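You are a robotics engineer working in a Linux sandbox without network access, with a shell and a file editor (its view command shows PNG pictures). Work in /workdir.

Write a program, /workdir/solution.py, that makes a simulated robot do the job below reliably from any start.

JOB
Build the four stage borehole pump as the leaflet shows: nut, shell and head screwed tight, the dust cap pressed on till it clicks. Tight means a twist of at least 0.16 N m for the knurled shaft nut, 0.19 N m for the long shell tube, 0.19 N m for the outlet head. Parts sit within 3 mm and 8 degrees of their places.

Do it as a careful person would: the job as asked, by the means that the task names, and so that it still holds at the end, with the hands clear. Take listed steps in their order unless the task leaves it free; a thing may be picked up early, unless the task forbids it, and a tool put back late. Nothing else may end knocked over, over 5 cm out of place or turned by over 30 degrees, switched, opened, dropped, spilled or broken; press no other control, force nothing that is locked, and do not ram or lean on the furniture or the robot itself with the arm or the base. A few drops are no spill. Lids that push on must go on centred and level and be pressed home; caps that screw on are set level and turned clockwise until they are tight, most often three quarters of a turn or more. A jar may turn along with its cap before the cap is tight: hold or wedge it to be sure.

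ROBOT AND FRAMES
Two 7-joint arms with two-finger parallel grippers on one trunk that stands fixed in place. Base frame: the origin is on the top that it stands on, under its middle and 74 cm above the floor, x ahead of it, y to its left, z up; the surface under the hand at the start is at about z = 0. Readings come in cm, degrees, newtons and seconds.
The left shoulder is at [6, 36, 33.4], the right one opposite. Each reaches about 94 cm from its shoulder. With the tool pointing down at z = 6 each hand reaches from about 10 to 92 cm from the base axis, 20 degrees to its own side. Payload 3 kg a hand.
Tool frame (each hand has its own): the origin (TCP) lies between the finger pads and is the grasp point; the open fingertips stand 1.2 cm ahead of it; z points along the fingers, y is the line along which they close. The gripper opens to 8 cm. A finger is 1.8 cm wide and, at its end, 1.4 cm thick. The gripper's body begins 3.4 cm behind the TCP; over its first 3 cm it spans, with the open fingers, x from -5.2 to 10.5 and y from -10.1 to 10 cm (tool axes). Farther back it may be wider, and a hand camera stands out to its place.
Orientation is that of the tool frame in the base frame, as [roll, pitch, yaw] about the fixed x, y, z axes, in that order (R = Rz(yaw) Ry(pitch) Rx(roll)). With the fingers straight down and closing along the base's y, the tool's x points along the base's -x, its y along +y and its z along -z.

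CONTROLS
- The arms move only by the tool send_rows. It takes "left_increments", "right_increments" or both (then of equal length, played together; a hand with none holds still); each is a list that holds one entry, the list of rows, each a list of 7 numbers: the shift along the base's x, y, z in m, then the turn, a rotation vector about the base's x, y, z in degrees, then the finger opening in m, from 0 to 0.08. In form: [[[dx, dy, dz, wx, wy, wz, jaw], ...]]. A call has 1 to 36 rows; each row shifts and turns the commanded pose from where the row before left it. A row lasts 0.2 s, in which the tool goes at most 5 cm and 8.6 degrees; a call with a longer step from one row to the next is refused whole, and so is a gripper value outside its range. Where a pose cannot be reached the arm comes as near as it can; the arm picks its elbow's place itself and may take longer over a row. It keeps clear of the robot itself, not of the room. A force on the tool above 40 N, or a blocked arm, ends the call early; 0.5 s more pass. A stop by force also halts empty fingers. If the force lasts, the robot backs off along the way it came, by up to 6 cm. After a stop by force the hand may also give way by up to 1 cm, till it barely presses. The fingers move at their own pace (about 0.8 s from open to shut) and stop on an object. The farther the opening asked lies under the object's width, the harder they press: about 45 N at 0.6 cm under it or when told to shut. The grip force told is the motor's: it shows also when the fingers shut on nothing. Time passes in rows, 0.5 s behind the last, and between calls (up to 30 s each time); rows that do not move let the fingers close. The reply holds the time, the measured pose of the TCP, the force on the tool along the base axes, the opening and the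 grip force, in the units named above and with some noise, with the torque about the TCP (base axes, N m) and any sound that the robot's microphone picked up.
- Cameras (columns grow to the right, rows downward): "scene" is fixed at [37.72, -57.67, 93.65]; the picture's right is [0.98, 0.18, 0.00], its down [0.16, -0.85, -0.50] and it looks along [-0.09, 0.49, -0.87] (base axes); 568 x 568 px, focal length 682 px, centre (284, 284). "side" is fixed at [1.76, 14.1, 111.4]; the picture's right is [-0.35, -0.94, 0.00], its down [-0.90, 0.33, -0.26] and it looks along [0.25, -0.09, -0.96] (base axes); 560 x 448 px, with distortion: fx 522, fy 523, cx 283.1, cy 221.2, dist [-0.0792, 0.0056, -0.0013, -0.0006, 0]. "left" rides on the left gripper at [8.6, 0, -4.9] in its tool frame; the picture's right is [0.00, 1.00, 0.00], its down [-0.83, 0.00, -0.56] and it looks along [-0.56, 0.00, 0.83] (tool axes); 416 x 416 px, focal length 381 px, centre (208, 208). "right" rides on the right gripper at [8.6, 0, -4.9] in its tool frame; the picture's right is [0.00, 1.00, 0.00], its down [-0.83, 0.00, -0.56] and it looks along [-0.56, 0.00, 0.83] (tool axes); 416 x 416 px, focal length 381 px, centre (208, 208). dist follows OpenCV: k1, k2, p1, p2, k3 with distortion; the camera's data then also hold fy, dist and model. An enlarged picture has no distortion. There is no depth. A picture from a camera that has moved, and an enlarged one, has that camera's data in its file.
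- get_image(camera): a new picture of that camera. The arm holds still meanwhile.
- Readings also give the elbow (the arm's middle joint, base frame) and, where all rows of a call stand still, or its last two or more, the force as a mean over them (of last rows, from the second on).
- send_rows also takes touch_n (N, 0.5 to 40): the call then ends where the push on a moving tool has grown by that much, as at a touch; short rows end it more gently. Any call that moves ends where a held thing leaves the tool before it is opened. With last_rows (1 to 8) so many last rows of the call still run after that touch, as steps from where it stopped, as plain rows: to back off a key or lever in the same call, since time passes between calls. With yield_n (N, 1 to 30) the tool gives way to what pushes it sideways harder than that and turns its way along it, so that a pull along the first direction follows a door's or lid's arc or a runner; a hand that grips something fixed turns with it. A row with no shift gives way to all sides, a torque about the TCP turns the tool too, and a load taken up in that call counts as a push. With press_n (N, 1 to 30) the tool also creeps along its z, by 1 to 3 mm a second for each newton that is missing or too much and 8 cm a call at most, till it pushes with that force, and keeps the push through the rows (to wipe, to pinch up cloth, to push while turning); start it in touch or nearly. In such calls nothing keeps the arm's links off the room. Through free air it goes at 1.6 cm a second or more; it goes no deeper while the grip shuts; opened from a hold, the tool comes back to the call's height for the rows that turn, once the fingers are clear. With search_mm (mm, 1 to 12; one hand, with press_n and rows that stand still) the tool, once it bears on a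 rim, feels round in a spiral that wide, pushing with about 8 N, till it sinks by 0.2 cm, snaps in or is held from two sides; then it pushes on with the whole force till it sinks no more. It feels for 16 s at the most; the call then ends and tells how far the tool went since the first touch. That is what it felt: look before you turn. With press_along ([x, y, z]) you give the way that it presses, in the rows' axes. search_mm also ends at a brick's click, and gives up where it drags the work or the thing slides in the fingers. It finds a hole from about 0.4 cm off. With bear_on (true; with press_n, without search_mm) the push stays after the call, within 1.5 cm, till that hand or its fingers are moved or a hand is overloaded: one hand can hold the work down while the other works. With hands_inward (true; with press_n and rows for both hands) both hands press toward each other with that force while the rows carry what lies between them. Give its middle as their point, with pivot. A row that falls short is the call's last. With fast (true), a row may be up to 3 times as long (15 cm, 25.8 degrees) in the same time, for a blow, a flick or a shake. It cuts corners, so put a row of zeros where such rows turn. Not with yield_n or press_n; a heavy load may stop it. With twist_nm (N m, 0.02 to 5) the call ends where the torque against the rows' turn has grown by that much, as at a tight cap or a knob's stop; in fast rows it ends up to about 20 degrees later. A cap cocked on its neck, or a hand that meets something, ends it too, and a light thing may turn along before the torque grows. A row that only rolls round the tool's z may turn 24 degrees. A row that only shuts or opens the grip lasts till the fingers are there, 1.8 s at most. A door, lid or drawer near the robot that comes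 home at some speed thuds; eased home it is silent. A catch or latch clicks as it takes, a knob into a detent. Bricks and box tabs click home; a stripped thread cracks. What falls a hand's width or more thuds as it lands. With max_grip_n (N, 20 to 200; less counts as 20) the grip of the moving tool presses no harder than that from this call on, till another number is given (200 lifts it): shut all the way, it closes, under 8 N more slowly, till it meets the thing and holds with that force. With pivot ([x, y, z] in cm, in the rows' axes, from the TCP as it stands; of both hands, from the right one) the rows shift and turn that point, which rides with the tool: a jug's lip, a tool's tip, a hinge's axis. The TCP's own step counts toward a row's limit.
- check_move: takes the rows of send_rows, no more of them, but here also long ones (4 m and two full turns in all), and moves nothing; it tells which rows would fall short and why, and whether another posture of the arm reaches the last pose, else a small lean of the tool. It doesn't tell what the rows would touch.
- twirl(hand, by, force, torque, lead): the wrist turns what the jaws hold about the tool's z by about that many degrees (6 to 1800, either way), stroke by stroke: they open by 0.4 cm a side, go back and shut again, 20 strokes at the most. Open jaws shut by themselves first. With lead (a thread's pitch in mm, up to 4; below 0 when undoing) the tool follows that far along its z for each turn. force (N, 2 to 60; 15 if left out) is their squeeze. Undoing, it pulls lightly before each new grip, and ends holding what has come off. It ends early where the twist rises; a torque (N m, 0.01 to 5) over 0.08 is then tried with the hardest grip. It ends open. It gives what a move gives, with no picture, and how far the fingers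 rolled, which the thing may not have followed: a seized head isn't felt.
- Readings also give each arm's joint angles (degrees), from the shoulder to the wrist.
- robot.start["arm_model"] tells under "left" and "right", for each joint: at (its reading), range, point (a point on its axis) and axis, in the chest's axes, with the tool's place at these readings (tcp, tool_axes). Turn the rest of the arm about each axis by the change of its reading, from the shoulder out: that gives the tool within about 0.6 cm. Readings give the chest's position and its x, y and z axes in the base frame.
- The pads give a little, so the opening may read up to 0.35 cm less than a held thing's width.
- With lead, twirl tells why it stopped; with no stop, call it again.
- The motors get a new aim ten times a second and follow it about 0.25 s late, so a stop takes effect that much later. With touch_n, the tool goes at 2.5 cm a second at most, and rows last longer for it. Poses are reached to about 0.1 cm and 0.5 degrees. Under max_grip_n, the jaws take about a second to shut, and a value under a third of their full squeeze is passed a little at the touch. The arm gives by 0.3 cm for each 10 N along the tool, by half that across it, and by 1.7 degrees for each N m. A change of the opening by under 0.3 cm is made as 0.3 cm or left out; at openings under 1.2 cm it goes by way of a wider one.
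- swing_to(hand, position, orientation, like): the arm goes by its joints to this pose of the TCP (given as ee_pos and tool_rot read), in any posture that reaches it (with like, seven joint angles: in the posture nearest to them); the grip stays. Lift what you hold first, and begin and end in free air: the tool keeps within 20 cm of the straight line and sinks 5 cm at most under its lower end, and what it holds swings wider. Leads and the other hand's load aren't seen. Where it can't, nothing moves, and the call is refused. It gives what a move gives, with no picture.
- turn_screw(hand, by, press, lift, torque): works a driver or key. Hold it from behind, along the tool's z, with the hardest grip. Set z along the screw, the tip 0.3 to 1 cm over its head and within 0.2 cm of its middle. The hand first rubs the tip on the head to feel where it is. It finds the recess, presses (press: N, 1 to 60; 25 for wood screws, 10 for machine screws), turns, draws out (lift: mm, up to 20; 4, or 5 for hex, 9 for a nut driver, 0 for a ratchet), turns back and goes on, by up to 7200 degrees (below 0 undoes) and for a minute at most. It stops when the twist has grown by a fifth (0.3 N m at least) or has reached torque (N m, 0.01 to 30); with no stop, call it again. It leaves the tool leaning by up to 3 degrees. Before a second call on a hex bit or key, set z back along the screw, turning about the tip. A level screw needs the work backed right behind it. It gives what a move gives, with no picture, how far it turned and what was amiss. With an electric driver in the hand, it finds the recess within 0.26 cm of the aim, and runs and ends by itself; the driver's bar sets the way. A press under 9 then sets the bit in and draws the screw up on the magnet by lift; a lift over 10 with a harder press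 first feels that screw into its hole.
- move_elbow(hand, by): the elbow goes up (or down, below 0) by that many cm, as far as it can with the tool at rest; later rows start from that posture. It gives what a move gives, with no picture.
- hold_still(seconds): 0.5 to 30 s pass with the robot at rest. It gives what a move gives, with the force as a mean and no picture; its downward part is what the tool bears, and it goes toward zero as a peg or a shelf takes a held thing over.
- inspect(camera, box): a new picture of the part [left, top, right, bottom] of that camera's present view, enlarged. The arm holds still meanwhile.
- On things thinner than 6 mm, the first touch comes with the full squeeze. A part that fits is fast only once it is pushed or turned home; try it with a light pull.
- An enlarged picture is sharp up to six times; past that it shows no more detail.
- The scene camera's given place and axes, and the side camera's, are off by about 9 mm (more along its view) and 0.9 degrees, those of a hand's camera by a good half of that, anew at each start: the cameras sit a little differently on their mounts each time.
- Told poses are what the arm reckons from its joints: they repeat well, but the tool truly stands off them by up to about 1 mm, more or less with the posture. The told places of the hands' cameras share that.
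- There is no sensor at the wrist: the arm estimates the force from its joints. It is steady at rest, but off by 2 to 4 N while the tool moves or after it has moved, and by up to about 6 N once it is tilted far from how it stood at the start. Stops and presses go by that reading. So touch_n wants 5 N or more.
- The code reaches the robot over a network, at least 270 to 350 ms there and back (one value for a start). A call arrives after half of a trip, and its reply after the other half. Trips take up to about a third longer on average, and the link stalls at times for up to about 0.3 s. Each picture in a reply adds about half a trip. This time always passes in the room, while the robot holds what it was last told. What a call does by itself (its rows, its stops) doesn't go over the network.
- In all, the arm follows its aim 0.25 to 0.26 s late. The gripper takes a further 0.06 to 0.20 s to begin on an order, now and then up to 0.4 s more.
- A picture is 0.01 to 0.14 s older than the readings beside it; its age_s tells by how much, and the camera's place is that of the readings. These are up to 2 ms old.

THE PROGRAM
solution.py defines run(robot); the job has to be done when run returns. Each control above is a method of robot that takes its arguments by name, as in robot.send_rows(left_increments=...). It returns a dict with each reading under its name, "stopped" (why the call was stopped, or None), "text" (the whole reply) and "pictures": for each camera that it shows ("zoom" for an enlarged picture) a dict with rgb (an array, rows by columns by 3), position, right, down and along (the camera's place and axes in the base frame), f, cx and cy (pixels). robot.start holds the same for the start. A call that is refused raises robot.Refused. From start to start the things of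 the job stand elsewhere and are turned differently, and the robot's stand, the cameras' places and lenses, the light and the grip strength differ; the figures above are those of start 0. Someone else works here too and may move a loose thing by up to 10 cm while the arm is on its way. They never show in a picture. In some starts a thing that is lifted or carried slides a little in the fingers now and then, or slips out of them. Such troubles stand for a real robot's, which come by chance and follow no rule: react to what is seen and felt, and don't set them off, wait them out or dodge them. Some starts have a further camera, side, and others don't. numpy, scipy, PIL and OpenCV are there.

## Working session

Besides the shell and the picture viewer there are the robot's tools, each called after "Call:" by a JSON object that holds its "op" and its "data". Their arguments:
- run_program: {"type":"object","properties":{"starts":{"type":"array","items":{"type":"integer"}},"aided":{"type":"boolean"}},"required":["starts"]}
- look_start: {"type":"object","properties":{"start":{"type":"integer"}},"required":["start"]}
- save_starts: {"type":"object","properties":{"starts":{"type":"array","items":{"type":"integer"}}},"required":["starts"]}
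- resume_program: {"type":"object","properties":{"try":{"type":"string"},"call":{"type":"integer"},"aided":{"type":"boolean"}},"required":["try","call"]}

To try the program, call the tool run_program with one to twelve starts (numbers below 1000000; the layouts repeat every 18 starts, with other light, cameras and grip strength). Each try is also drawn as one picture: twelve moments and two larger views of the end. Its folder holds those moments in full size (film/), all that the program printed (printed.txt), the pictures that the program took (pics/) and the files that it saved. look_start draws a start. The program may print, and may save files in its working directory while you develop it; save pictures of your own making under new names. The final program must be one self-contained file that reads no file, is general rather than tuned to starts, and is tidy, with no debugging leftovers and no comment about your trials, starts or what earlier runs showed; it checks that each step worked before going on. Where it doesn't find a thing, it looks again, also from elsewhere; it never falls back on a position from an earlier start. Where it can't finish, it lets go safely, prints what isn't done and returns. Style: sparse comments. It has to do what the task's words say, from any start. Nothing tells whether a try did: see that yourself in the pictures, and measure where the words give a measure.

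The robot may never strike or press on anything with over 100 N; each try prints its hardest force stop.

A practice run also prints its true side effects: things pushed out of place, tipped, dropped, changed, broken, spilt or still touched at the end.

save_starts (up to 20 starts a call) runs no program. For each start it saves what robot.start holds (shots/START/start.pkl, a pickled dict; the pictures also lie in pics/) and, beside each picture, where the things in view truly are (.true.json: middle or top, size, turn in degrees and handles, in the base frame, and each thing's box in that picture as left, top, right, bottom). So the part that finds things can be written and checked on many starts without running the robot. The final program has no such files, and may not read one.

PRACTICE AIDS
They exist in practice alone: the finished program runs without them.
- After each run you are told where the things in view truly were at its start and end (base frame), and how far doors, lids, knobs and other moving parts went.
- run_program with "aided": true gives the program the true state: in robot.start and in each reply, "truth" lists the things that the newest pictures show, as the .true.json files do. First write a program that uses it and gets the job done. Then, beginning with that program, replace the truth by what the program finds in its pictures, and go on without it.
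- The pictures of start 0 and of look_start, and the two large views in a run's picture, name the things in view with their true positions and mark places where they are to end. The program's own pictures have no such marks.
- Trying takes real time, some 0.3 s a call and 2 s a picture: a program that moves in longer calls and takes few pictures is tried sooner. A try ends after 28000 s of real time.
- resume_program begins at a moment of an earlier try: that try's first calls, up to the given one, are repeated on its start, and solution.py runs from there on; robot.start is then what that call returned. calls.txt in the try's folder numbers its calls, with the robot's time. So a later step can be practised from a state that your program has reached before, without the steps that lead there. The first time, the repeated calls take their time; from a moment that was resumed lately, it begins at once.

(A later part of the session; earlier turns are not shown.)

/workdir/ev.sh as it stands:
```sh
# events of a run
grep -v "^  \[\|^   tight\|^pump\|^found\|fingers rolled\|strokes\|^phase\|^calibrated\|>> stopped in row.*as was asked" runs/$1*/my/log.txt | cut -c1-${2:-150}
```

```bash
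cd /workdir && cat src/j_job.py
```

```text
# ---------------------------------------------------------------- the job

STACK = ([('sleeve', 3.0)] + [(kind, SEAT + rise + STAGE * stage) for stage in range(4)
                              for kind, rise in (('bowl', 0), ('impeller', 0.5), ('diffuser', 1.4))] + [('bearing', SEAT + 4 * STAGE)])
# The height of the foot where the thread begins and where it ends, the pitch in mm, and the twist in N m to turn it with.
THREADS = {'nut': (17.8, 17.05, 1.25, 0.22), 'tube': (6.4, 5.9, 1.5, 0.3), 'head': (19.0, 18.5, 1.5, 0.3)}
VALVE_SEAT, CAP_SEAT = 19.3, 22.2
ORDER = [kind for kind, _ in STACK] + ['nut', 'tube', 'head', 'valve', 'cap']


class Fitter(Hands):
    def __init__(self, robot):
        super().__init__(robot)
        self.axis = self.yaw = None

    def note(self, fitted):
        self.fitted = fitted
        self.pump = pump_shape(fitted, self.phase)
        x, y, _ = self.base[self.hand]
        self.room.pump = self.room.pump[:2] + [(x, y, SHAPES[kind].radius + 0.1, z + SHAPES[kind].height) for kind, z in fitted[-3:]]

    def pump_sight(self, picture, *covers):
        return sight(picture, self.pump, lambda x: (self.base[self.hand] + x[:3], turn([0, 0, self.base_yaw])), *covers)

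    def on_axis(self, height):
        return self.pose_for(self.axis + height * UP, self.yaw)

    def height(self):
        """How high the held part's foot is."""
        p, R = self.pose(self.hand)
        return (p + R @ self.held.p - self.axis)[2]

    def align(self):
        """Looks at the held part and the pump, and holds the one just over the other; tells whether it was seen well."""
        hand, thing = self.hand, self.held
        picture = self.snap(hand)
        if not self.in_hand(picture):
            return False
        p, R = picture.tool
        edges = self.pump_sight(picture, (thing.shape, p + R @ thing.p, R @ thing.R))
        shift, support = fit([edges], np.zeros(3), [0.06, 0.06, 0.02], (0.12, 0.08, 0.05, 0.03))
        print('pump', shift.round(2), round(support, 2))  # dev
        self.axis = self.base[hand] + shift * (support > 0.25) + picture.drift
        p, R = self.on_axis(self.pump.height + 0.5)
        if self.line(hand, p, R):
            return False
        self.trim(hand, p, R)
        return True

    def sink(self, height, step=0.2):
        """Lowers the held part's foot to a height; tells whether something stopped it."""
        hand = self.hand
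        return self.line(hand, self.aim[hand][0] - (self.height() - height) * UP, step=step, touch_n=7)

    def rise(self, height):
        hand = self.hand
        return self.line(hand, self.aim[hand][0] + (height - self.height()) * UP, step=1.0, touch_n=15)

    def feel_down(self, goal, engaged):
        """Lowers the held part towards goal, working it past edges that it catches on above engaged."""
        hand, thing = self.hand, self.held
        twists, before = [10, -10, 20, -20, 30], np.inf
        for _ in range(9):
            self.sink(goal, 0.25)
            height = self.height()
            print('sunk', thing.kind, 'goal', round(goal, 2), 'at', round(height, 2), bool(self.last['stopped']))  # dev
            if height < engaged or not self.holds():
                break
            self.rise(height + 0.3)
            if thing.kind == 'impeller' and abs(height - HEX_TOP) < 0.4 and twists:
                p, R = self.on_axis(height + 0.3)
                about, foot = turn([0, 0, twists.pop(0)]), self.axis + (height + 0.3) * UP
                self.line(hand, foot + about @ (p - foot), about @ R)
            elif height > before - 0.2:
                self.rows(hand, [np.zeros(6)] * 2, press_n=8, search_mm=3, press_along=[0, 0, -1])
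                print('searched to', round(self.height(), 2))  # dev
                if self.height() < goal - 0.2:
                    self.rise(goal)
                if not engaged < self.height() < height - 0.2:
                    break
            before = height
        return self.holds() and self.height() < engaged

    def way_down(self, top, low):
        return self.way_to(lambda yaw: self.pose_for(self.base[self.hand] + low * UP, yaw), top - low, True)

    def at_pump(self):
        return np.hypot(*(self.pose(self.hand)[0] - self.base[self.hand])[:2]) < 7

    def insert(self, kind, leans, depths):
        """Fetches a part and lowers it into the pump; depths() gives the height to go for and that which has to be passed.
        Tells whether the part is still in hand there."""
        for _ in range(7):
            self.fetch(kind, leans)
            top = self.pump.height + 2
            way = self.way_down(top, depths()[0])
            if way and self.carry(way[1]):
                self.axis, self.yaw = self.base[self.hand], way[0]
                for _ in range(2):
                    if not self.align():
                        break
                    if self.feel_down(*depths()):
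                        return True
                    if not self.holds():
                        break
                    self.rise(top)
            if self.holds():
                self.set_down()
            elif self.at_pump():
                print('amiss: slipped at the pump')  # dev
                self.withdraw()
                return False
            else:
                self.search(kind, self.give_up())
        raise Trouble(f'the {kind} does not go in')

    def withdraw(self):
        hand, height = self.hand, self.height()
        top = max(self.pump.height, height + self.held.shape.height)
        self.let_go(opening_for(self.span) - 0.6)
        self.line(hand, self.aim[hand][0] + (top + 2 - height) * UP)

    def measure(self, kind, low, high):
        """Looks from two sides for a part on the pump with its foot between two heights.
        Returns where the foot is from the base, the part's tilt and how well the pictures bear that out."""
        hand, shape = self.hand, SHAPES[kind]
        base, upright = self.base[hand], turn([0, 0, self.base_yaw + self.phase])
        self.room.pump.append((*base[:2], shape.radius + 0.1, high + shape.height))
        pictures = self.two_views(hand, base + (low + high + shape.height) / 2 * UP, max(17, self.pump.height - low + 13),
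                                  (48, 56), max(5.5, (high - low + shape.height) / 2 + 2))

        def fitted(height):
            def pose(x):
                R = turn([x[6], x[7], 0]) @ upright @ turn([0, 0, x[8]])
                return base + height * UP + x[:3] + x[3:6] + (UP - R[:, 2]) * shape.height / 2, R

            own = [sight(picture, shape, pose, (self.pump, base, np.eye(3))) for picture in pictures]
            rest = [self.pump_sight(picture, (shape, *pose(np.zeros(9)))) for picture in pictures]
            x, _ = fit(own + rest, np.zeros(9), [0.06, 0.06, 0.03, 0.4, 0.4, 0.4, 6, 6, 8], (0.2, 0.12, 0.07, 0.04, 0.03))
            return height * UP + x[3:6], np.hypot(x[6], x[7]), np.concatenate([edges.support for edges in own] + [[0]]).mean()

        foot, tilt, support = max(map(fitted, np.arange(low, high + 0.1, 0.5)), key=lambda result: result[2])
        print('measured', kind, (foot - low * UP).round(2), round(tilt, 1), round(support, 2))  # dev
        return foot, tilt, support

    def confirm(self, kind, seat):
        """Checks in pictures that a part sits in its place, and then counts it as fitted."""
        for _ in range(2):
            foot, tilt, support = self.measure(kind, seat, seat)
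            if support > 0.42 and np.linalg.norm(foot - seat * UP) < 0.25 and tilt < 6:
                self.note(self.fitted + [(kind, seat)])
                return True
        print('amiss: not seated')  # dev
        return False

    def lowest(self, height):
        """How near to a height the held part's foot can be brought: the shaft's tip must not meet the hand."""
        for z in np.arange(SHAFT_TOP, height, -0.1):
            p, R = self.pose_for((z - 0.1) * UP, 0)
            if post_gaps(placed(HAND_BALLS, p, R), [(0, 0, 0.5, SHAFT_TOP)]).min() < 0.05:
                return z
        return height

    def reach_for(self, kind, height):
        """Lowers the open fingers round a part on the pump."""
        hand, self.span = self.hand, GRIPS[kind][0]
        self.grip(hand, opening_for(self.span))
        for lean in (0, 45, 52):
            self.held = thing = Thing(kind, np.zeros(3))
            p, R = grasp_pose(thing, 0, lean)
            thing.p, thing.R = -p @ R, R.T
            low, top = self.lowest(height), max(self.pump.height, height + thing.shape.height) + 2
            way = self.way_down(top, low) if low < height + 0.9 else None
            if way:
                self.travel(hand, way[1])
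                self.axis, self.yaw = self.base[hand], way[0]
                self.line(hand, *self.on_axis(top))
                self.sink(low, 0.4)
                return
        self.held = None
        raise Trouble(f'no way to take the {kind} off the pump')

    def lift_off(self):
        """Puts the part that the fingers are round back on the bench."""
        hand, kind = self.hand, self.held.kind
        self.grip(hand, 0, max_grip_n=200)
        if self.holds() and self.rise(self.pump.height + 2) and self.holds():
            raise Trouble(f'the {kind} sticks on the pump')
        if self.holds():
            self.note(self.fitted)
            self.load[hand] = self.held.balls()
            self.set_down()
        else:
            self.withdraw()

    def reclaim(self, kind, seat):
        """Gets a part that has gone amiss at the pump back among those on the bench."""
        for _ in range(3):
            foot, _, support = self.measure(kind, seat, self.pump.height + 0.5)
            if support < 0.38:
                break
            self.reach_for(kind, foot[2])
            self.lift_off()
            if not self.missing()[kind]:
                return
        self.search(kind, self.base[self.hand])
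        self.note(self.fitted)

    def put_on(self, kind, leans, seat, depths):
        for _ in range(4):
            if self.insert(kind, leans, depths):
                self.withdraw()
            if self.confirm(kind, seat):
                return
            self.reclaim(kind, seat)
        raise Trouble(f'the {kind} does not sit in its place')

    def thread_on(self, kind, seat):
        def depths():
            low = self.lowest(seat + (0.9 if kind == 'impeller' else 0.35))
            return low, max(low + 0.3, HEX_TOP - 0.7) if kind == 'impeller' else low + 0.3

        self.put_on(kind, DEEP if seat < 11.5 and kind != 'impeller' else STEEP, seat, depths)

    def centre_hand(self):
        """Opens the fingers a little and puts the tool's own axis on the pump's."""
        hand, thing = self.hand, self.held
        p, R = self.pose(hand)
        self.aim[hand] = p, R
        self.grip(hand, self.span + 1.2)
        thing.p, thing.R = thing.p * [0, 0, 1], np.diag([-1.0, 1.0, -1.0])
        p, R = np.r_[self.axis[:2], p[2]], downward(yaw_of(R))
        self.line(hand, p, R)
        self.trim(hand, p, R)

    def withstands(self):
        """Whether the part bears a firm twist. The reading with open fingers is the arm's own friction."""
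        hand = self.hand
        self.grip(hand, 0, max_grip_n=200)
        peak = 0.0
        for _ in range(6):
            self.rows(hand, [np.r_[0, 0, 0, 0, 0, -1.0]] * 2)
            peak = max(peak, self.twist(hand))
            if peak > 0.5:
                break
        self.grip(hand, self.span + 1.2)
        print('withstands', peak, self.twist(hand))  # dev
        return peak - max(self.twist(hand), 0.1) > 0.22

    def tighten(self, kind):
        """Screws the held part down; tells whether it got tight."""
        _, seat, lead, torque = THREADS[kind]
        for _ in range(8):
            self.centre_hand()
            left = np.clip((self.height() - seat) / lead * 3600 + 360, 360, 1080)
            reply = self.call('twirl', hand=self.hand, by=float(left), force=20, torque=torque, lead=lead)
            self.aim[self.hand] = self.pose(self.hand)
            print('twirled', kind, round(self.height(), 2))  # dev
            if (reply['stopped'] or 'twist' in reply['text'] or self.height() < seat - 0.2) and self.withstands():
                self.withdraw()
                if not self.confirm(kind, seat):
                    raise Trouble(f'the {kind} is tight, but not in its place')
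                return True
            if self.height() < seat - 0.35:
                break
        return False

    def set_on_thread(self, kind):
        start, seat = THREADS[kind][:2]
        for _ in range(4):
            if self.insert(kind, LEVEL, lambda: (start - 0.9, start + 0.25)):
                return
            self.reclaim(kind, seat)
        raise Trouble(f'the {kind} keeps slipping')

    def screw_on(self, kind):
        self.set_on_thread(kind)
        if not self.tighten(kind):
            raise Trouble(f'the {kind} does not get tight')

    def unscrew_tube(self):
        hand, (_, seat, lead, _) = self.hand, THREADS['tube']
        self.reach_for('tube', seat)
        for _ in range(4):
            self.centre_hand()
            self.call('twirl', hand=hand, by=-1260, force=25, torque=1.5, lead=-lead)
            self.aim[hand] = self.pose(hand)
            self.grip(hand, 0, max_grip_n=200)
            if not self.rise(self.height() + 1) and self.holds():
                break
        else:
            raise Trouble('the tube does not come off')
        self.note(self.fitted[:-1])
        self.lift_off()

    def close_shell(self):
        """Only one end of the tube takes the head, and both look alike: where the head sinks in flush, the tube is reversed."""
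        start, flush = THREADS['head'][:2]
        for _ in range(4):
            self.screw_on('tube')
            self.set_on_thread('head')
            if self.height() > (start + flush) / 2:
                if self.tighten('head'):
                    return
                self.sink(flush)
            print('amiss: wrong end')  # dev
            self.lift_off()
            if self.missing()['head']:
                self.reclaim('head', flush)
            self.unscrew_tube()
            if self.missing()['tube']:
                self.reclaim('tube', THREADS['tube'][1])
            self.fetch('tube', BACKWARD)
            self.set_down(90)
        raise Trouble('the head finds no thread in the tube')

    def press_cap(self):
        before = len(self.sounds)

        def clicked():
            return any('snap' in sound or 'click' in sound for sound in self.sounds[before:])

        for _ in range(4):
            if self.insert('cap', LEVEL, lambda: (CAP_SEAT - 0.3, CAP_SEAT + 0.45)):
                for force in (16, 23, 30):
                    if not clicked():
                        self.rows(self.hand, [np.zeros(6)] * 8, press_n=force)
                if not clicked():
                    self.line(self.hand, self.aim[self.hand][0] - 1.3 * UP, step=0.1)
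                    self.rise(self.height() + 0.05)
                self.withdraw()
            if clicked() and self.confirm('cap', CAP_SEAT):
                return
            self.reclaim('cap', CAP_SEAT)
        raise Trouble('the cap does not click on')

    def build(self):
        self.look_round()
        self.note([])
        for kind, seat in STACK:
            self.thread_on(kind, seat)
        self.screw_on('nut')
        self.close_shell()
        self.put_on('valve', LEVEL, VALVE_SEAT, lambda: (VALVE_SEAT + 0.5, VALVE_SEAT + 1))
        self.press_cap()

    def retire(self):
        """Leaves what is held on the pump or the bench, and takes the hands away."""
        if self.held and self.at_pump() and self.axis is not None and self.height() < self.pump.height:
            self.withdraw()
        elif self.held:
            self.set_down()
        for hand in (self.hand, HANDS[self.hand == 'left']):
            self.park(hand)


def run(robot):
    fitter = Fitter(robot)
    for step in (fitter.build, fitter.retire):
        try:
            step()
        except Trouble as trouble:
            print(f'Stopped: {trouble}.')
    left = ORDER[len(fitter.fitted):]
    print('Not fitted: ' + ', '.join(left) + '.' if left else 'The pump is built.')
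```

```bash
cd /workdir && sh ev.sh 037_start1 190 | awk '/#### drop impeller/,/#### drop valve/' | sed 's/np.float[0-9]*//g' | grep -v "^   poses" | head -70; cat src/d_fit.py | head -120
```

```text
#### drop impeller
== impeller [ 35.6 -32.5   0. ] 0 0.45 right 10 45 [ 11.  21.  -3. 133.  -0.  71.  -2.]
located impeller [ 35.71 -32.45   0.93] [0.11 0.04 0.03] 0.74
dropped at [ 33. -10.  22.] 45
      >> heard: thud
## state 125 dropped t=300.4 real=229 cpu=75
strays impeller [((0.71), [34.0, -7.7, 0.9], 180), ((0.54), [24.5, -26.5, 0.9], 180), ((0.25), [53.0, -20.0, 1.2], 131), ((0.25), [33.3, -5.2, 1.9], 9
studied impeller [33.88 -7.6   0.53] tilt 180 to 165 low -0.37 0.86 [True, True]
    TRUE stage impeller [34.0, -7.7, 1.7] 91.0 0 [0.8, 2.6]
## state 136 right t=324.9 real=252 cpu=86
== impeller [33.9 -7.6  1.8] 180 21.69 left 30 -27 [117.  32. -49. 132.  -6.  32. 106.]
located impeller [33.66 -7.84  0.8 ] [-0.22 -0.24 -0.1 ] 0.37
in hand impeller [-0.24 -0.03  0.65  0.58  5.56  0.  ] 0.4
    TRUE stage impeller [31.9, -8.7, 8.9] 102.0 1 [8.0, 9.8]
in hand impeller [-1.4   0.01  1.09 -0.27 -1.12  0.  ] 0.33
    TRUE stage impeller [29.8, 30.6, 6.7] -11.0 85 [4.4, 9.0]
set down impeller [30. 32.  0.] tilt 89 miss 89.5
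studied impeller [28.98 28.53  1.06] tilt 179 to 75 low 0.15 0.86 [True, True]
    TRUE stage impeller [29.0, 28.5, 0.9] -18.0 180 [0.0, 1.8]
## state 171 right t=394.9 real=297 cpu=95
== impeller [29.  28.5  1.8] 180 20.32 right 70 -27 [ 71.  34.  -0. 121.   1.  -2.   0.]
located impeller [28.87 28.58  0.95] [-0.12  0.05  0.04] 0.71
in hand impeller [-0.    0.01 -0.01 -0.66  3.44 -0.  ] 0.61
    TRUE stage impeller [28.1, 25.8, 8.2] -18.0 180 [7.3, 9.1]
in hand impeller [ 0.04 -0.   -0.08  0.64 -2.42 -0.01] 0.76
    TRUE stage impeller [38.0, -32.1, 6.7] -110.0 100 [4.8, 8.7]
set down impeller [ 38. -32.   0.] tilt 100 miss 100.1
studied impeller [ 37.29 -31.78   1.23] tilt 128 to 161 low -0.05 0.69 [True, True]
    TRUE stage impeller [37.4, -31.9, 1.2] -109.0 128 [-0.7, 3.1]
## state 205 right t=458.3 real=336 cpu=102
== impeller [ 38.  -32.    1.8] 128 12.34 left 341 -12 [ 75.  48. -10.  86.  -3.  39.  52.]
located impeller [ 37.29 -31.8    1.33] [-0.   -0.02  0.05] 0.52
in hand impeller [-0.03 -0.   -0.06  0.04 -1.06 -0.52] 0.43
    TRUE stage impeller [36.1, -31.5, 9.0] -109.0 128 [7.1, 11.0]
in hand impeller [ 0.06  0.   -0.05  0.07 -0.27  0.4 ] 0.64
    TRUE stage impeller [30.0, 36.0, 6.9] 170.0 64 [4.9, 8.9]
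set down impeller [30. 36.  0.] tilt 66 miss 65.9
studied impeller [29.8  35.02 -0.31] tilt 179 to -122 low -1.22 0.76 [True, True]
    TRUE stage impeller [29.8, 35.1, 0.9] 170.0 0 [0.0, 1.8]
strays impeller [((1.02), [29.8, 35.0, 0.9], 0), ((0.81), [29.7, 35.0, 0.9], 180)]
studied impeller [29.82 35.02 -0.3 ] tilt 177 to -58 low -1.24 0.78 [True, True]
    TRUE stage impeller [29.8, 35.1, 0.9] 170.0 0 [0.0, 1.8]
strays impeller [((0.99), [29.8, 35.0, 0.9], 0), ((0.81), [29.5, 35.2, 0.9], 180)]
strays impeller [((1.24), [29.8, 35.0, 0.9], 0), ((0.81), [29.7, 34.6, 0.9], 180)]
strays impeller [((1.28), [29.6, 35.1, 0.9], 0), ((0.81), [29.7, 35.1, 0.9], 180)]
strays impeller [((1.18), [29.8, 35.1, 0.9], 0), ((0.78), [29.7, 34.8, 0.9], 180), ((0.31), [7.4, 27.6, 1.2], 131), ((0.26), [39.2, 6.9, 1.2], 131)]
    TRUE stage impeller [29.8, 35.1, 0.9] 170.0 0 [0.0, 1.8]
strays impeller [((1.14), [29.7, 35.0, 0.9], 0), ((0.78), [29.8, 34.8, 1.2], 131)]
strays impeller [((1.12), [29.7, 35.0, 0.9], 0), ((0.78), [30.2, 35.0, 0.9], 180)]
strays impeller [((0.57), [30.0, 34.5, 0.9], 180), ((0.33), [42.0, -2.0, 0.9], 180), ((0.32), [38.9, 6.5, 0.9], 180), ((0.26), [33.8, -1.6, 1.2], 131)
studied impeller [44.47 -3.29  2.8 ] tilt 81 to 1 low 0.83 0.18 [False, False]
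    TRUE stage impeller [28.6, -9.3, 0.9] -58.0 0 [0.0, 1.8]
strays impeller [((1.2), [29.9, 35.1, 0.9], 0), ((0.57), [29.7, 35.1, 1.2], 131), ((0.17), [7.2, 27.3, 1.9], 90)]
strays impeller [((0.3), [7.1, 27.9, 1.2], 131), ((0.19), [34.4, -2.6, 0.9], 180), ((0.19), [32.6, -4.6, 1.2], 131), ((0.16), [10.8, 29.4, 1.2], 131)]
studied impeller [34.88 -2.29  0.88] tilt 152 to 15 low -0.27 0.19 [False, False]
    TRUE stage impeller [28.6, -9.3, 0.9] -58.0 0 [0.0, 1.8]
strays impeller [((0.29), [24.3, -26.4, 0.9], 180), ((0.28), [33.2, -4.7, 1.9], 90), ((0.27), [33.3, -8.0, 1.2], 131)]
studied impeller [ 24.21 -26.85  -0.19] tilt 176 to 107 low -1.14 0.92 [True, True]
    TRUE stage impeller [24.3, -27.0, 0.9] -55.0 0 [0.0, 1.8]
studied impeller [32.42 -5.32  1.22] tilt 128 to -177 low -0.04 0.22 [False, False]
    TRUE stage impeller [28.6, -9.3, 0.9] -58.0 0 [0.0, 1.8]
strays impeller [((0.25), [33.8, -4.8, 1.8], 90)]
strays impeller [((0.54), [24.2, -26.2, 1.2], 131), ((0.28), [33.4, -5.1, 1.9], 90), ((0.19), [53.7, -6.5, 1.8], 90)]
strays impeller [((0.51), [24.2, -26.0, 1.2], 131), ((0.31), [8.2, -27.8, 1.9], 90), ((0.16), [18.0, -35.2, 0.9], 180)]
    TRUE stage impeller [19.0, -35.9, 0.9] -164.0 0 [0.0, 1.8]
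strays impeller [((0.55), [23.9, -26.2, 1.2], 131), ((0.27), [15.0, -36.8, 1.9], 90), ((0.23), [25.0, -43.0, 1.9], 90), ((0.19), [17.8, -36.5, 1.2], 1
    TRUE stage impeller [19.0, -35.9, 0.9] -164.0 0 [0.0, 1.8]
strays impeller [((0.57), [24.1, -26.2, 1.2], 131), ((0.22), [53.0, -24.1, 1.2], 131), ((0.2), [7.2, -27.9, 1.2], 131), ((0.16), [19.1, -35.1, 0.9], 1
studied impeller [ 54.11 -24.95   1.57] tilt 72 to 0 low -0.47 0.35 [True, True]
    TRUE stage impeller [28.6, -9.3, 0.9] -58.0 0 [0.0, 1.8]
# ---------------------------------------------------------------- fitting shapes to pictures

CAMERA_AT = np.array([8.6, 0.0, -4.9])
CAMERA_AXES = turn([0, -34.2, 0]) @ np.array([[0, -1, 0], [1, 0, 0], [0, 0, 1.0]])
CAMERA_F, CAMERA_MIDDLE = 380.6, 208.0


class Shape:
    """A turned part: closed outlines of (radius, height) and straight edges; at the radius core it is hexagonal."""
    CELL = 0.02

    def __init__(self, *outlines, lines=(), core=0.0):
        self.outlines = [np.array(outline, float) for outline in outlines]
        self.lines = np.array(lines, float).reshape(-1, 2, 3)
        corners = np.vstack(self.outlines)
        self.radius, self.height = corners.max(0)
        self.corners = corners
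        self.rims = np.unique(corners[(corners[:, 0] > 0) & (corners[:, 0] != core)].round(3), axis=0)
        pairs = np.vstack([np.hstack([o, np.roll(o, -1, 0)]) for o in self.outlines])
        pairs = pairs[(pairs[:, 0] > 0) & (pairs[:, 0] != core)]
        self.walls = pairs[(pairs[:, 0] == pairs[:, 2]) & (pairs[:, 3] > pairs[:, 1] + 0.25)]
        mask = np.zeros((int(self.height / self.CELL) + 5, 2 * int(self.radius / self.CELL) + 5), np.uint8)
        self.axis = mask.shape[1] // 2
        for outline, side in itertools.product(self.outlines, (1, -1)):
            cv2.fillPoly(mask, [np.round(outline * [side, 1] / self.CELL + [self.axis, 1]).astype(np.int32)], 1)
        self.solid = cv2.erode(mask, np.ones((3, 3), np.uint8)) > 0
        cells = (np.argwhere(self.solid) - [1, self.axis]) * self.CELL
        self.body = np.array([r * heading(137.5 * i) + z * UP for i, (z, r) in enumerate(cells[::len(cells) // 150 + 1])])

    def sag(self, R):
        """How far under the middle the lowest point lies, with the axis along the z of R."""
        r, z = self.corners.T
        return (r * np.hypot(R[0, 2], R[1, 2]) + (self.height / 2 - z) * R[2, 2]).max()

    def blocks(self, points, eye):
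        """Tells which points the part hides from eye, all in the part's frame."""
        reach = np.r_[np.arange(0.05, 1, 0.05), np.arange(1, 6, 0.1), np.arange(6, 36, 0.2)]
        ray = points[:, None] + reach[:, None] * unit(eye - points)[:, None]
        column = np.round(np.hypot(ray[..., 0], ray[..., 1]) / self.CELL).astype(int) + self.axis
        row = np.round(ray[..., 2] / self.CELL).astype(int) + 1
        rows, columns = self.solid.shape
        return self.solid[np.clip(row, 0, rows - 1), np.minimum(column, columns - 1)].any(1)

    def edges(self, eye, spacing=0.2):
        """Points and directions of the edges that show from eye, all in the part's frame."""
        points, ways = [], []
        for r, z in self.rims:
            a = np.linspace(0, 2 * np.pi, max(16, int(2 * np.pi * r / spacing)), endpoint=False)
            points.append(np.stack([r * np.cos(a), r * np.sin(a), z + 0 * a], -1))
            ways.append(np.stack([-np.sin(a), np.cos(a), 0 * a], -1))
        lines = list(self.lines)
        away, bearing = np.hypot(eye[0], eye[1]), np.degrees(np.arctan2(eye[1], eye[0]))
        for r, low, _, high in self.walls[self.walls[:, 0] < 0.8 * away]:
            for side in (1, -1):
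                foot = r * heading(bearing + side * np.degrees(np.arccos(r / away)))
                lines.append((foot + low * UP, foot + high * UP))
        for a, b in lines:
            count = int(np.linalg.norm(b - a) / spacing) + 1
            points.append(a + (np.arange(count)[:, None] + 0.5) / count * (b - a))
            ways.append(np.tile(unit(b - a), (count, 1)))
        points, ways = np.vstack(points), np.vstack(ways)
        shown = ~self.blocks(points, eye)
        return points[shown], ways[shown]


class Picture:
    """A hand camera's picture; mount is the camera's turn and shift against its told place."""

    def __init__(self, data, mount, width):
        self.rgb, self.width = data['rgb'], width
        self.tone = cv2.GaussianBlur(self.rgb.astype(np.float32), (0, 0), 0.9) + 25
        self.f, self.centre = data['f'], np.array([data['cx'], data['cy']]) - 0.5
        axes = np.column_stack([data['right'], data['down'], data['along']])
        self.told = np.array(data['position'], float), Rotation.from_matrix(axes).as_matrix()
        self.p, self.R = self.mounted(mount)
        R = self.told[1] @ CAMERA_AXES.T
        self.tool = self.told[0] - R @ CAMERA_AT, R

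    def mounted(self, mount):
        p, R = self.told
        return p + R @ mount[3:], R @ turn(mount[:3])

    def pixels(self, seen):
        return self.centre + self.f * seen[..., :2] / np.maximum(seen[..., 2:], 1e-3)

    def project(self, points):
        return self.pixels((points - self.p) @ self.R)

    def ground(self, pixel, z):
        flat = (np.asarray(pixel, float) - self.centre) / self.f
        ray = np.concatenate([flat, np.ones_like(flat[..., :1])], -1) @ self.R.T
        return self.p + ray * (z - self.p[2]) / ray[..., 2:]

    def inside(self, pixels, border=3):
        return ((pixels > border) & (pixels < np.array(self.rgb.shape[1::-1]) - 1 - border)).all(-1)

    def behind_fingers(self, seen):
        p, R = self.tool
        ray = seen @ self.R.T @ R
        share = np.minimum(np.arange(5, 13, 0.25)[:, None] / np.linalg.norm(ray, axis=1), 1)
        x, y, z = np.moveaxis((self.p - p) @ R + share[..., None] * ray, -1, 0)
        out = np.abs(y) - self.width / 2
        return ((np.abs(x) < 1.05) & (out > -0.1) & (out < 2.1 - 0.35 * z) & (z < 1.35)).any(0)

    def relative(self, p, R, mount=None):
        """A thing's pose in the camera's frame."""
        at, axes = (self.p, self.R) if mount is None else self.mounted(mount)
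        return (p - at) @ axes, axes.T @ R

    def sample(self, pixels, image=None):
        flat = pixels.reshape(len(pixels), -1, 2).astype(np.float32)
        values = cv2.remap(self.tone if image is None else image, flat, None, cv2.INTER_LINEAR, borderMode=cv2.BORDER_REPLICATE)
        return values.reshape(*pixels.shape[:-1], -1)

    def contrast(self, pixels, normals, offsets):
        """How clearly, from 0 to 1, an edge crosses each normal at each offset, and how steep it is."""
        along = normals[:, ::-1] * [1, -1]
        line = pixels[:, None] + offsets[:, None] * normals[:, None]

        def band(shift):
```

```bash
cd /workdir && sed -n 120,200p src/d_fit.py; cat dev.py; cat /tmp/lib.py; ls runs/037_start1*/ runs/037_start1*/my | head -30
```

```text
        def band(shift):
            return sum(self.sample(line + shift * normals[:, None] + t * along[:, None]) for t in (-2, 0, 2)) / 3

        one, other = band(1), band(-1)
        aside = np.linalg.norm(np.log(self.sample(line + 2 * along[:, None]) / self.sample(line - 2 * along[:, None])), axis=-1)
        across = np.maximum(np.linalg.norm(np.log(one / other), axis=-1) - aside / 2, 0)
        return across ** 2 / (across ** 2 + 0.12 ** 2), np.linalg.norm(one - other, axis=-1)


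class Sight:
    """The edges of a shape in one picture; place(x) is its pose in the camera's frame, covers are (shape, p, R) around it."""

    def __init__(self, picture, shape, place, covers=()):
        self.picture, self.shape, self.place, self.covers = picture, shape, place, covers

    def lay_out(self, x):
        p, R = self.place(x)
        self.scale = self.picture.f / np.linalg.norm(p + R[:, 2] * self.shape.height / 2)
        points, ways = self.shape.edges(-p @ R, max(0.12, 7 / self.scale))
        seen = p + points @ R.T
        pixels = self.picture.pixels(seen)
        keep = self.picture.inside(pixels) & (seen[:, 2] > 1)
        keep &= ~self.picture.behind_fingers(seen)
        for shape, p, R in self.covers:
            p, R = self.picture.relative(p, R)
            keep[keep] = ~shape.blocks((seen[keep] - p) @ R, -p @ R)
        self.points, self.ways = points[keep], ways[keep]

    def pixels(self, x, lead=0.0):
        p, R = self.place(x)
        return self.picture.pixels(p + (self.points + lead * self.ways) @ R.T)

    def match(self, x, reach):
        """Looks across each edge, about reach cm to either side, for where the picture has it."""
        self.at = self.pixels(x)
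        self.normals = unit(self.pixels(x, 0.01) - self.at)[:, ::-1] * [1, -1]
        self.spread = max(reach * self.scale, 1.0)
        self.offset = self.weight = self.support = np.zeros(0)
        if len(self.at):
            offsets = np.arange(-int(2.5 * self.spread) - 1, int(2.5 * self.spread) + 2, 1.0)
            clear, raw = self.picture.contrast(self.at, self.normals, offsets)
            left, middle, right = raw[:, :-2], raw[:, 1:-1], raw[:, 2:]
            peak = offsets[1:-1] + np.clip((right - left) / (2 * np.maximum(2 * middle - left - right, 1e-6)), -0.5, 0.5)
            odds = clear[:, 1:-1] * (middle >= left) * (middle > right) * np.exp(-0.5 * (peak / self.spread) ** 2)
            self.support = odds.max(1)
            self.offset = (odds ** 2 * peak).sum(1) / ((odds ** 2).sum(1) + 1e-9)
            self.weight = np.sqrt(self.support / (self.support + 0.3))

    def misses(self, x):
        return self.weight * (dot(self.pixels(x) - self.at, self.normals) - self.offset) / (1.5 * self.spread)


def fit(sights, x, leeway, reaches=(0.2, 0.12, 0.07, 0.04, 0.025, 0.02), prior=None):
    """Moves x till the edges match; returns it with the share of the edges that the pictures bear out."""
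    x, leeway = np.array(x, float), np.array(leeway, float)
    prior = x.copy() if prior is None else prior

    def misses(v):
        return np.concatenate([sight.misses(v) for sight in sights] + [(v - prior) / leeway])

    for reach in reaches:
        for sight in sights:
            sight.lay_out(x)
        for _ in range(3):
            for sight in sights:
                sight.match(x, reach)
            now = misses(x)
            J = np.column_stack([(misses(x + step) - now) / step.sum() for step in np.diag(leeway * 1e-3)])
            x -= np.linalg.lstsq(J, now, rcond=None)[0]
    support = np.concatenate([sight.support for sight in sights])
    return x, support.mean() if len(support) > 20 else 0.0


import os,glob,pickle,time,sys,numpy as np,cv2
def source():
    return ''.join(open(f).read() for f in sorted(glob.glob('/workdir/src/*.py')))
def load(g):

    for f in sorted(glob.glob('/workdir/src/*.py')): exec(compile(open(f).read(),f,'exec'),g)
KNOWN=('t:','left_','right_','chest ','left joints','right joints')
def tofile():
    os.makedirs('my',exist_ok=True); out=sys.stdout; sys.stdout=open('my/log.txt','w',buffering=1); return out
class Spy:
    """Logs every call and keeps the pictures."""
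    def __init__(s,robot,quiet=False,calls=400,seconds=900):
        s.calls=calls; s.seconds=seconds; s.tries=0; import signal; signal.signal(signal.SIGALRM,lambda *a:sys.exit('HARNESS: real time is up')); signal.alarm(seconds+120)
        s.robot=robot; s.start=robot.start; s.Refused=robot.Refused; s.n=0; s.last=robot.start; s.tag=''; s.quiet=quiet; s.t0=time.time()
        os.makedirs('my',exist_ok=True); pickle.dump(robot.start,open('my/start.pkl','wb'))
    def __getattr__(s,name):
        def f(**k):
            s.tries+=1
            if s.tries>s.calls or time.time()-s.t0>s.seconds: sys.exit('HARNESS: budget used up')
            try: r=getattr(s.robot,name)(**k)
            except s.Refused as e:
                print('  REFUSED',name,e,{a:np.round(b,1).tolist() for a,b in k.items() if a in('position','orientation','like')},s.last.get(k.get('hand','left')+'_joint angles')); raise
            s.n+=1
            if name in('get_image','inspect'):
                pic=list(r['pictures'].values())[0]; s.truth=r.get('truth')
                pickle.dump(dict(tag=s.tag,cam=k['camera'],pic=pic,r={a:b for a,b in s.last.items() if a not in('pictures','arm_model')},truth=r.get('truth')),open(f'my/{s.n:04d}.pkl','wb'))
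                print(f'  [{s.n}] {name} {k["camera"]} {s.tag}'); return r
            if name=='check_move':
                print(f'  [{s.n}] check',r['text'][:200]); return r
            s.last=r
            h=k.get('hand') or ('left' if 'left_increments' in k else 'right' if 'right_increments' in k else getattr(s,'_h','left')) 
            s.__dict__['_h']=h
            o={a:b for a,b in k.items() if a not in('hand','left_increments','right_increments','position','orientation','like')}
            e=''
            if 'like' in k: e=f"dq {np.abs(np.array(k['like'])-r[h+'_joint angles']).max():.0f}"
            if name=='send_rows':
                a=np.array(k[h+'_increments'][0]); e=f"n{len(a)} d{(a[:,:3].sum(0)*100).round(2).tolist()} w{a[:,3:6].sum(0).round(1).tolist()} j{a[-1,6]*100:.1f}"
            print(f"  [{s.n}] {r['t']} {name} {h[0]} {e} {o or ''} -> {r[h+'_ee_pos']} {r[h+'_tool_rot']} F{r[h+'_contact_force']} Tz{r[h+'_wrist_torque'][2]} w{r[h+'_grip_width']} {r[h+'_finger_force']}")
            for l in r['text'].split('\n'):
                if not l.startswith(KNOWN) and 'so far' not in l: print('      >>',l)
            sys.stdout.flush()
            return r
        if name.startswith('_'): raise AttributeError(name)
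        return f
def shots(run):
    out=[]
    for f in sorted(glob.glob(f'/workdir/runs/{run}*/my/0*.pkl')):
        d=pickle.load(open(f,'rb')); d['n']=int(f[-8:-4]); d['file']=f; out.append(d)
    return out
import dev; dev.load(globals()); exec(open('/workdir/xp2.py').read())
from vis import *; from mont import montage
def pic(d,mount):
    return Picture(d['pic'],np.array(mount),d['r'][d['cam']+'_grip_width'])
def get(run,n): return [d for d in dev.shots(run) if d['n']==n][0]
import glob
def survey(i):
    r=f'015_start{i}' if i<6 else f'029_start{i}'
    S=[pickle.load(open(f,'rb')) for f in sorted(glob.glob(f'/workdir/runs/{r}/my/0*.pkl'))]
    return [pic(d,np.zeros(6)) for d in S]
def survey(i):
    r=f'015_start{i}' if i<6 else f'029_start{i}'
    S=[pickle.load(open(f,'rb')) for f in sorted(glob.glob(f'/workdir/runs/{r}/my/0*.pkl'))]
    st=pickle.load(open(f'/workdir/runs/{r}/my/start.pkl','rb')); arms={h:Arm(st,h) for h in HANDS}
    P=[pic(d,np.zeros(6)) for d in S]
    for p,d in zip(P,S): p.arms=np.vstack([arms[h].shape(np.array(d['r'][h+'_joint angles']))[2] for h in HANDS])
    return P,Room(arms)
runs/037_start1/:
calls.txt
film
film.png
my
pics
printed.txt
solution.py

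runs/037_start1/my:
0004.pkl
0007.pkl
0010.pkl
0013.pkl
0016.pkl
0021.pkl
0024.pkl
0027.pkl
0030.pkl
0033.pkl
0036.pkl
0039.pkl
0044.pkl
0047.pkl
0050.pkl
0053.pkl
0057.pkl
0078.pkl
0081.pkl
0085.pkl
```

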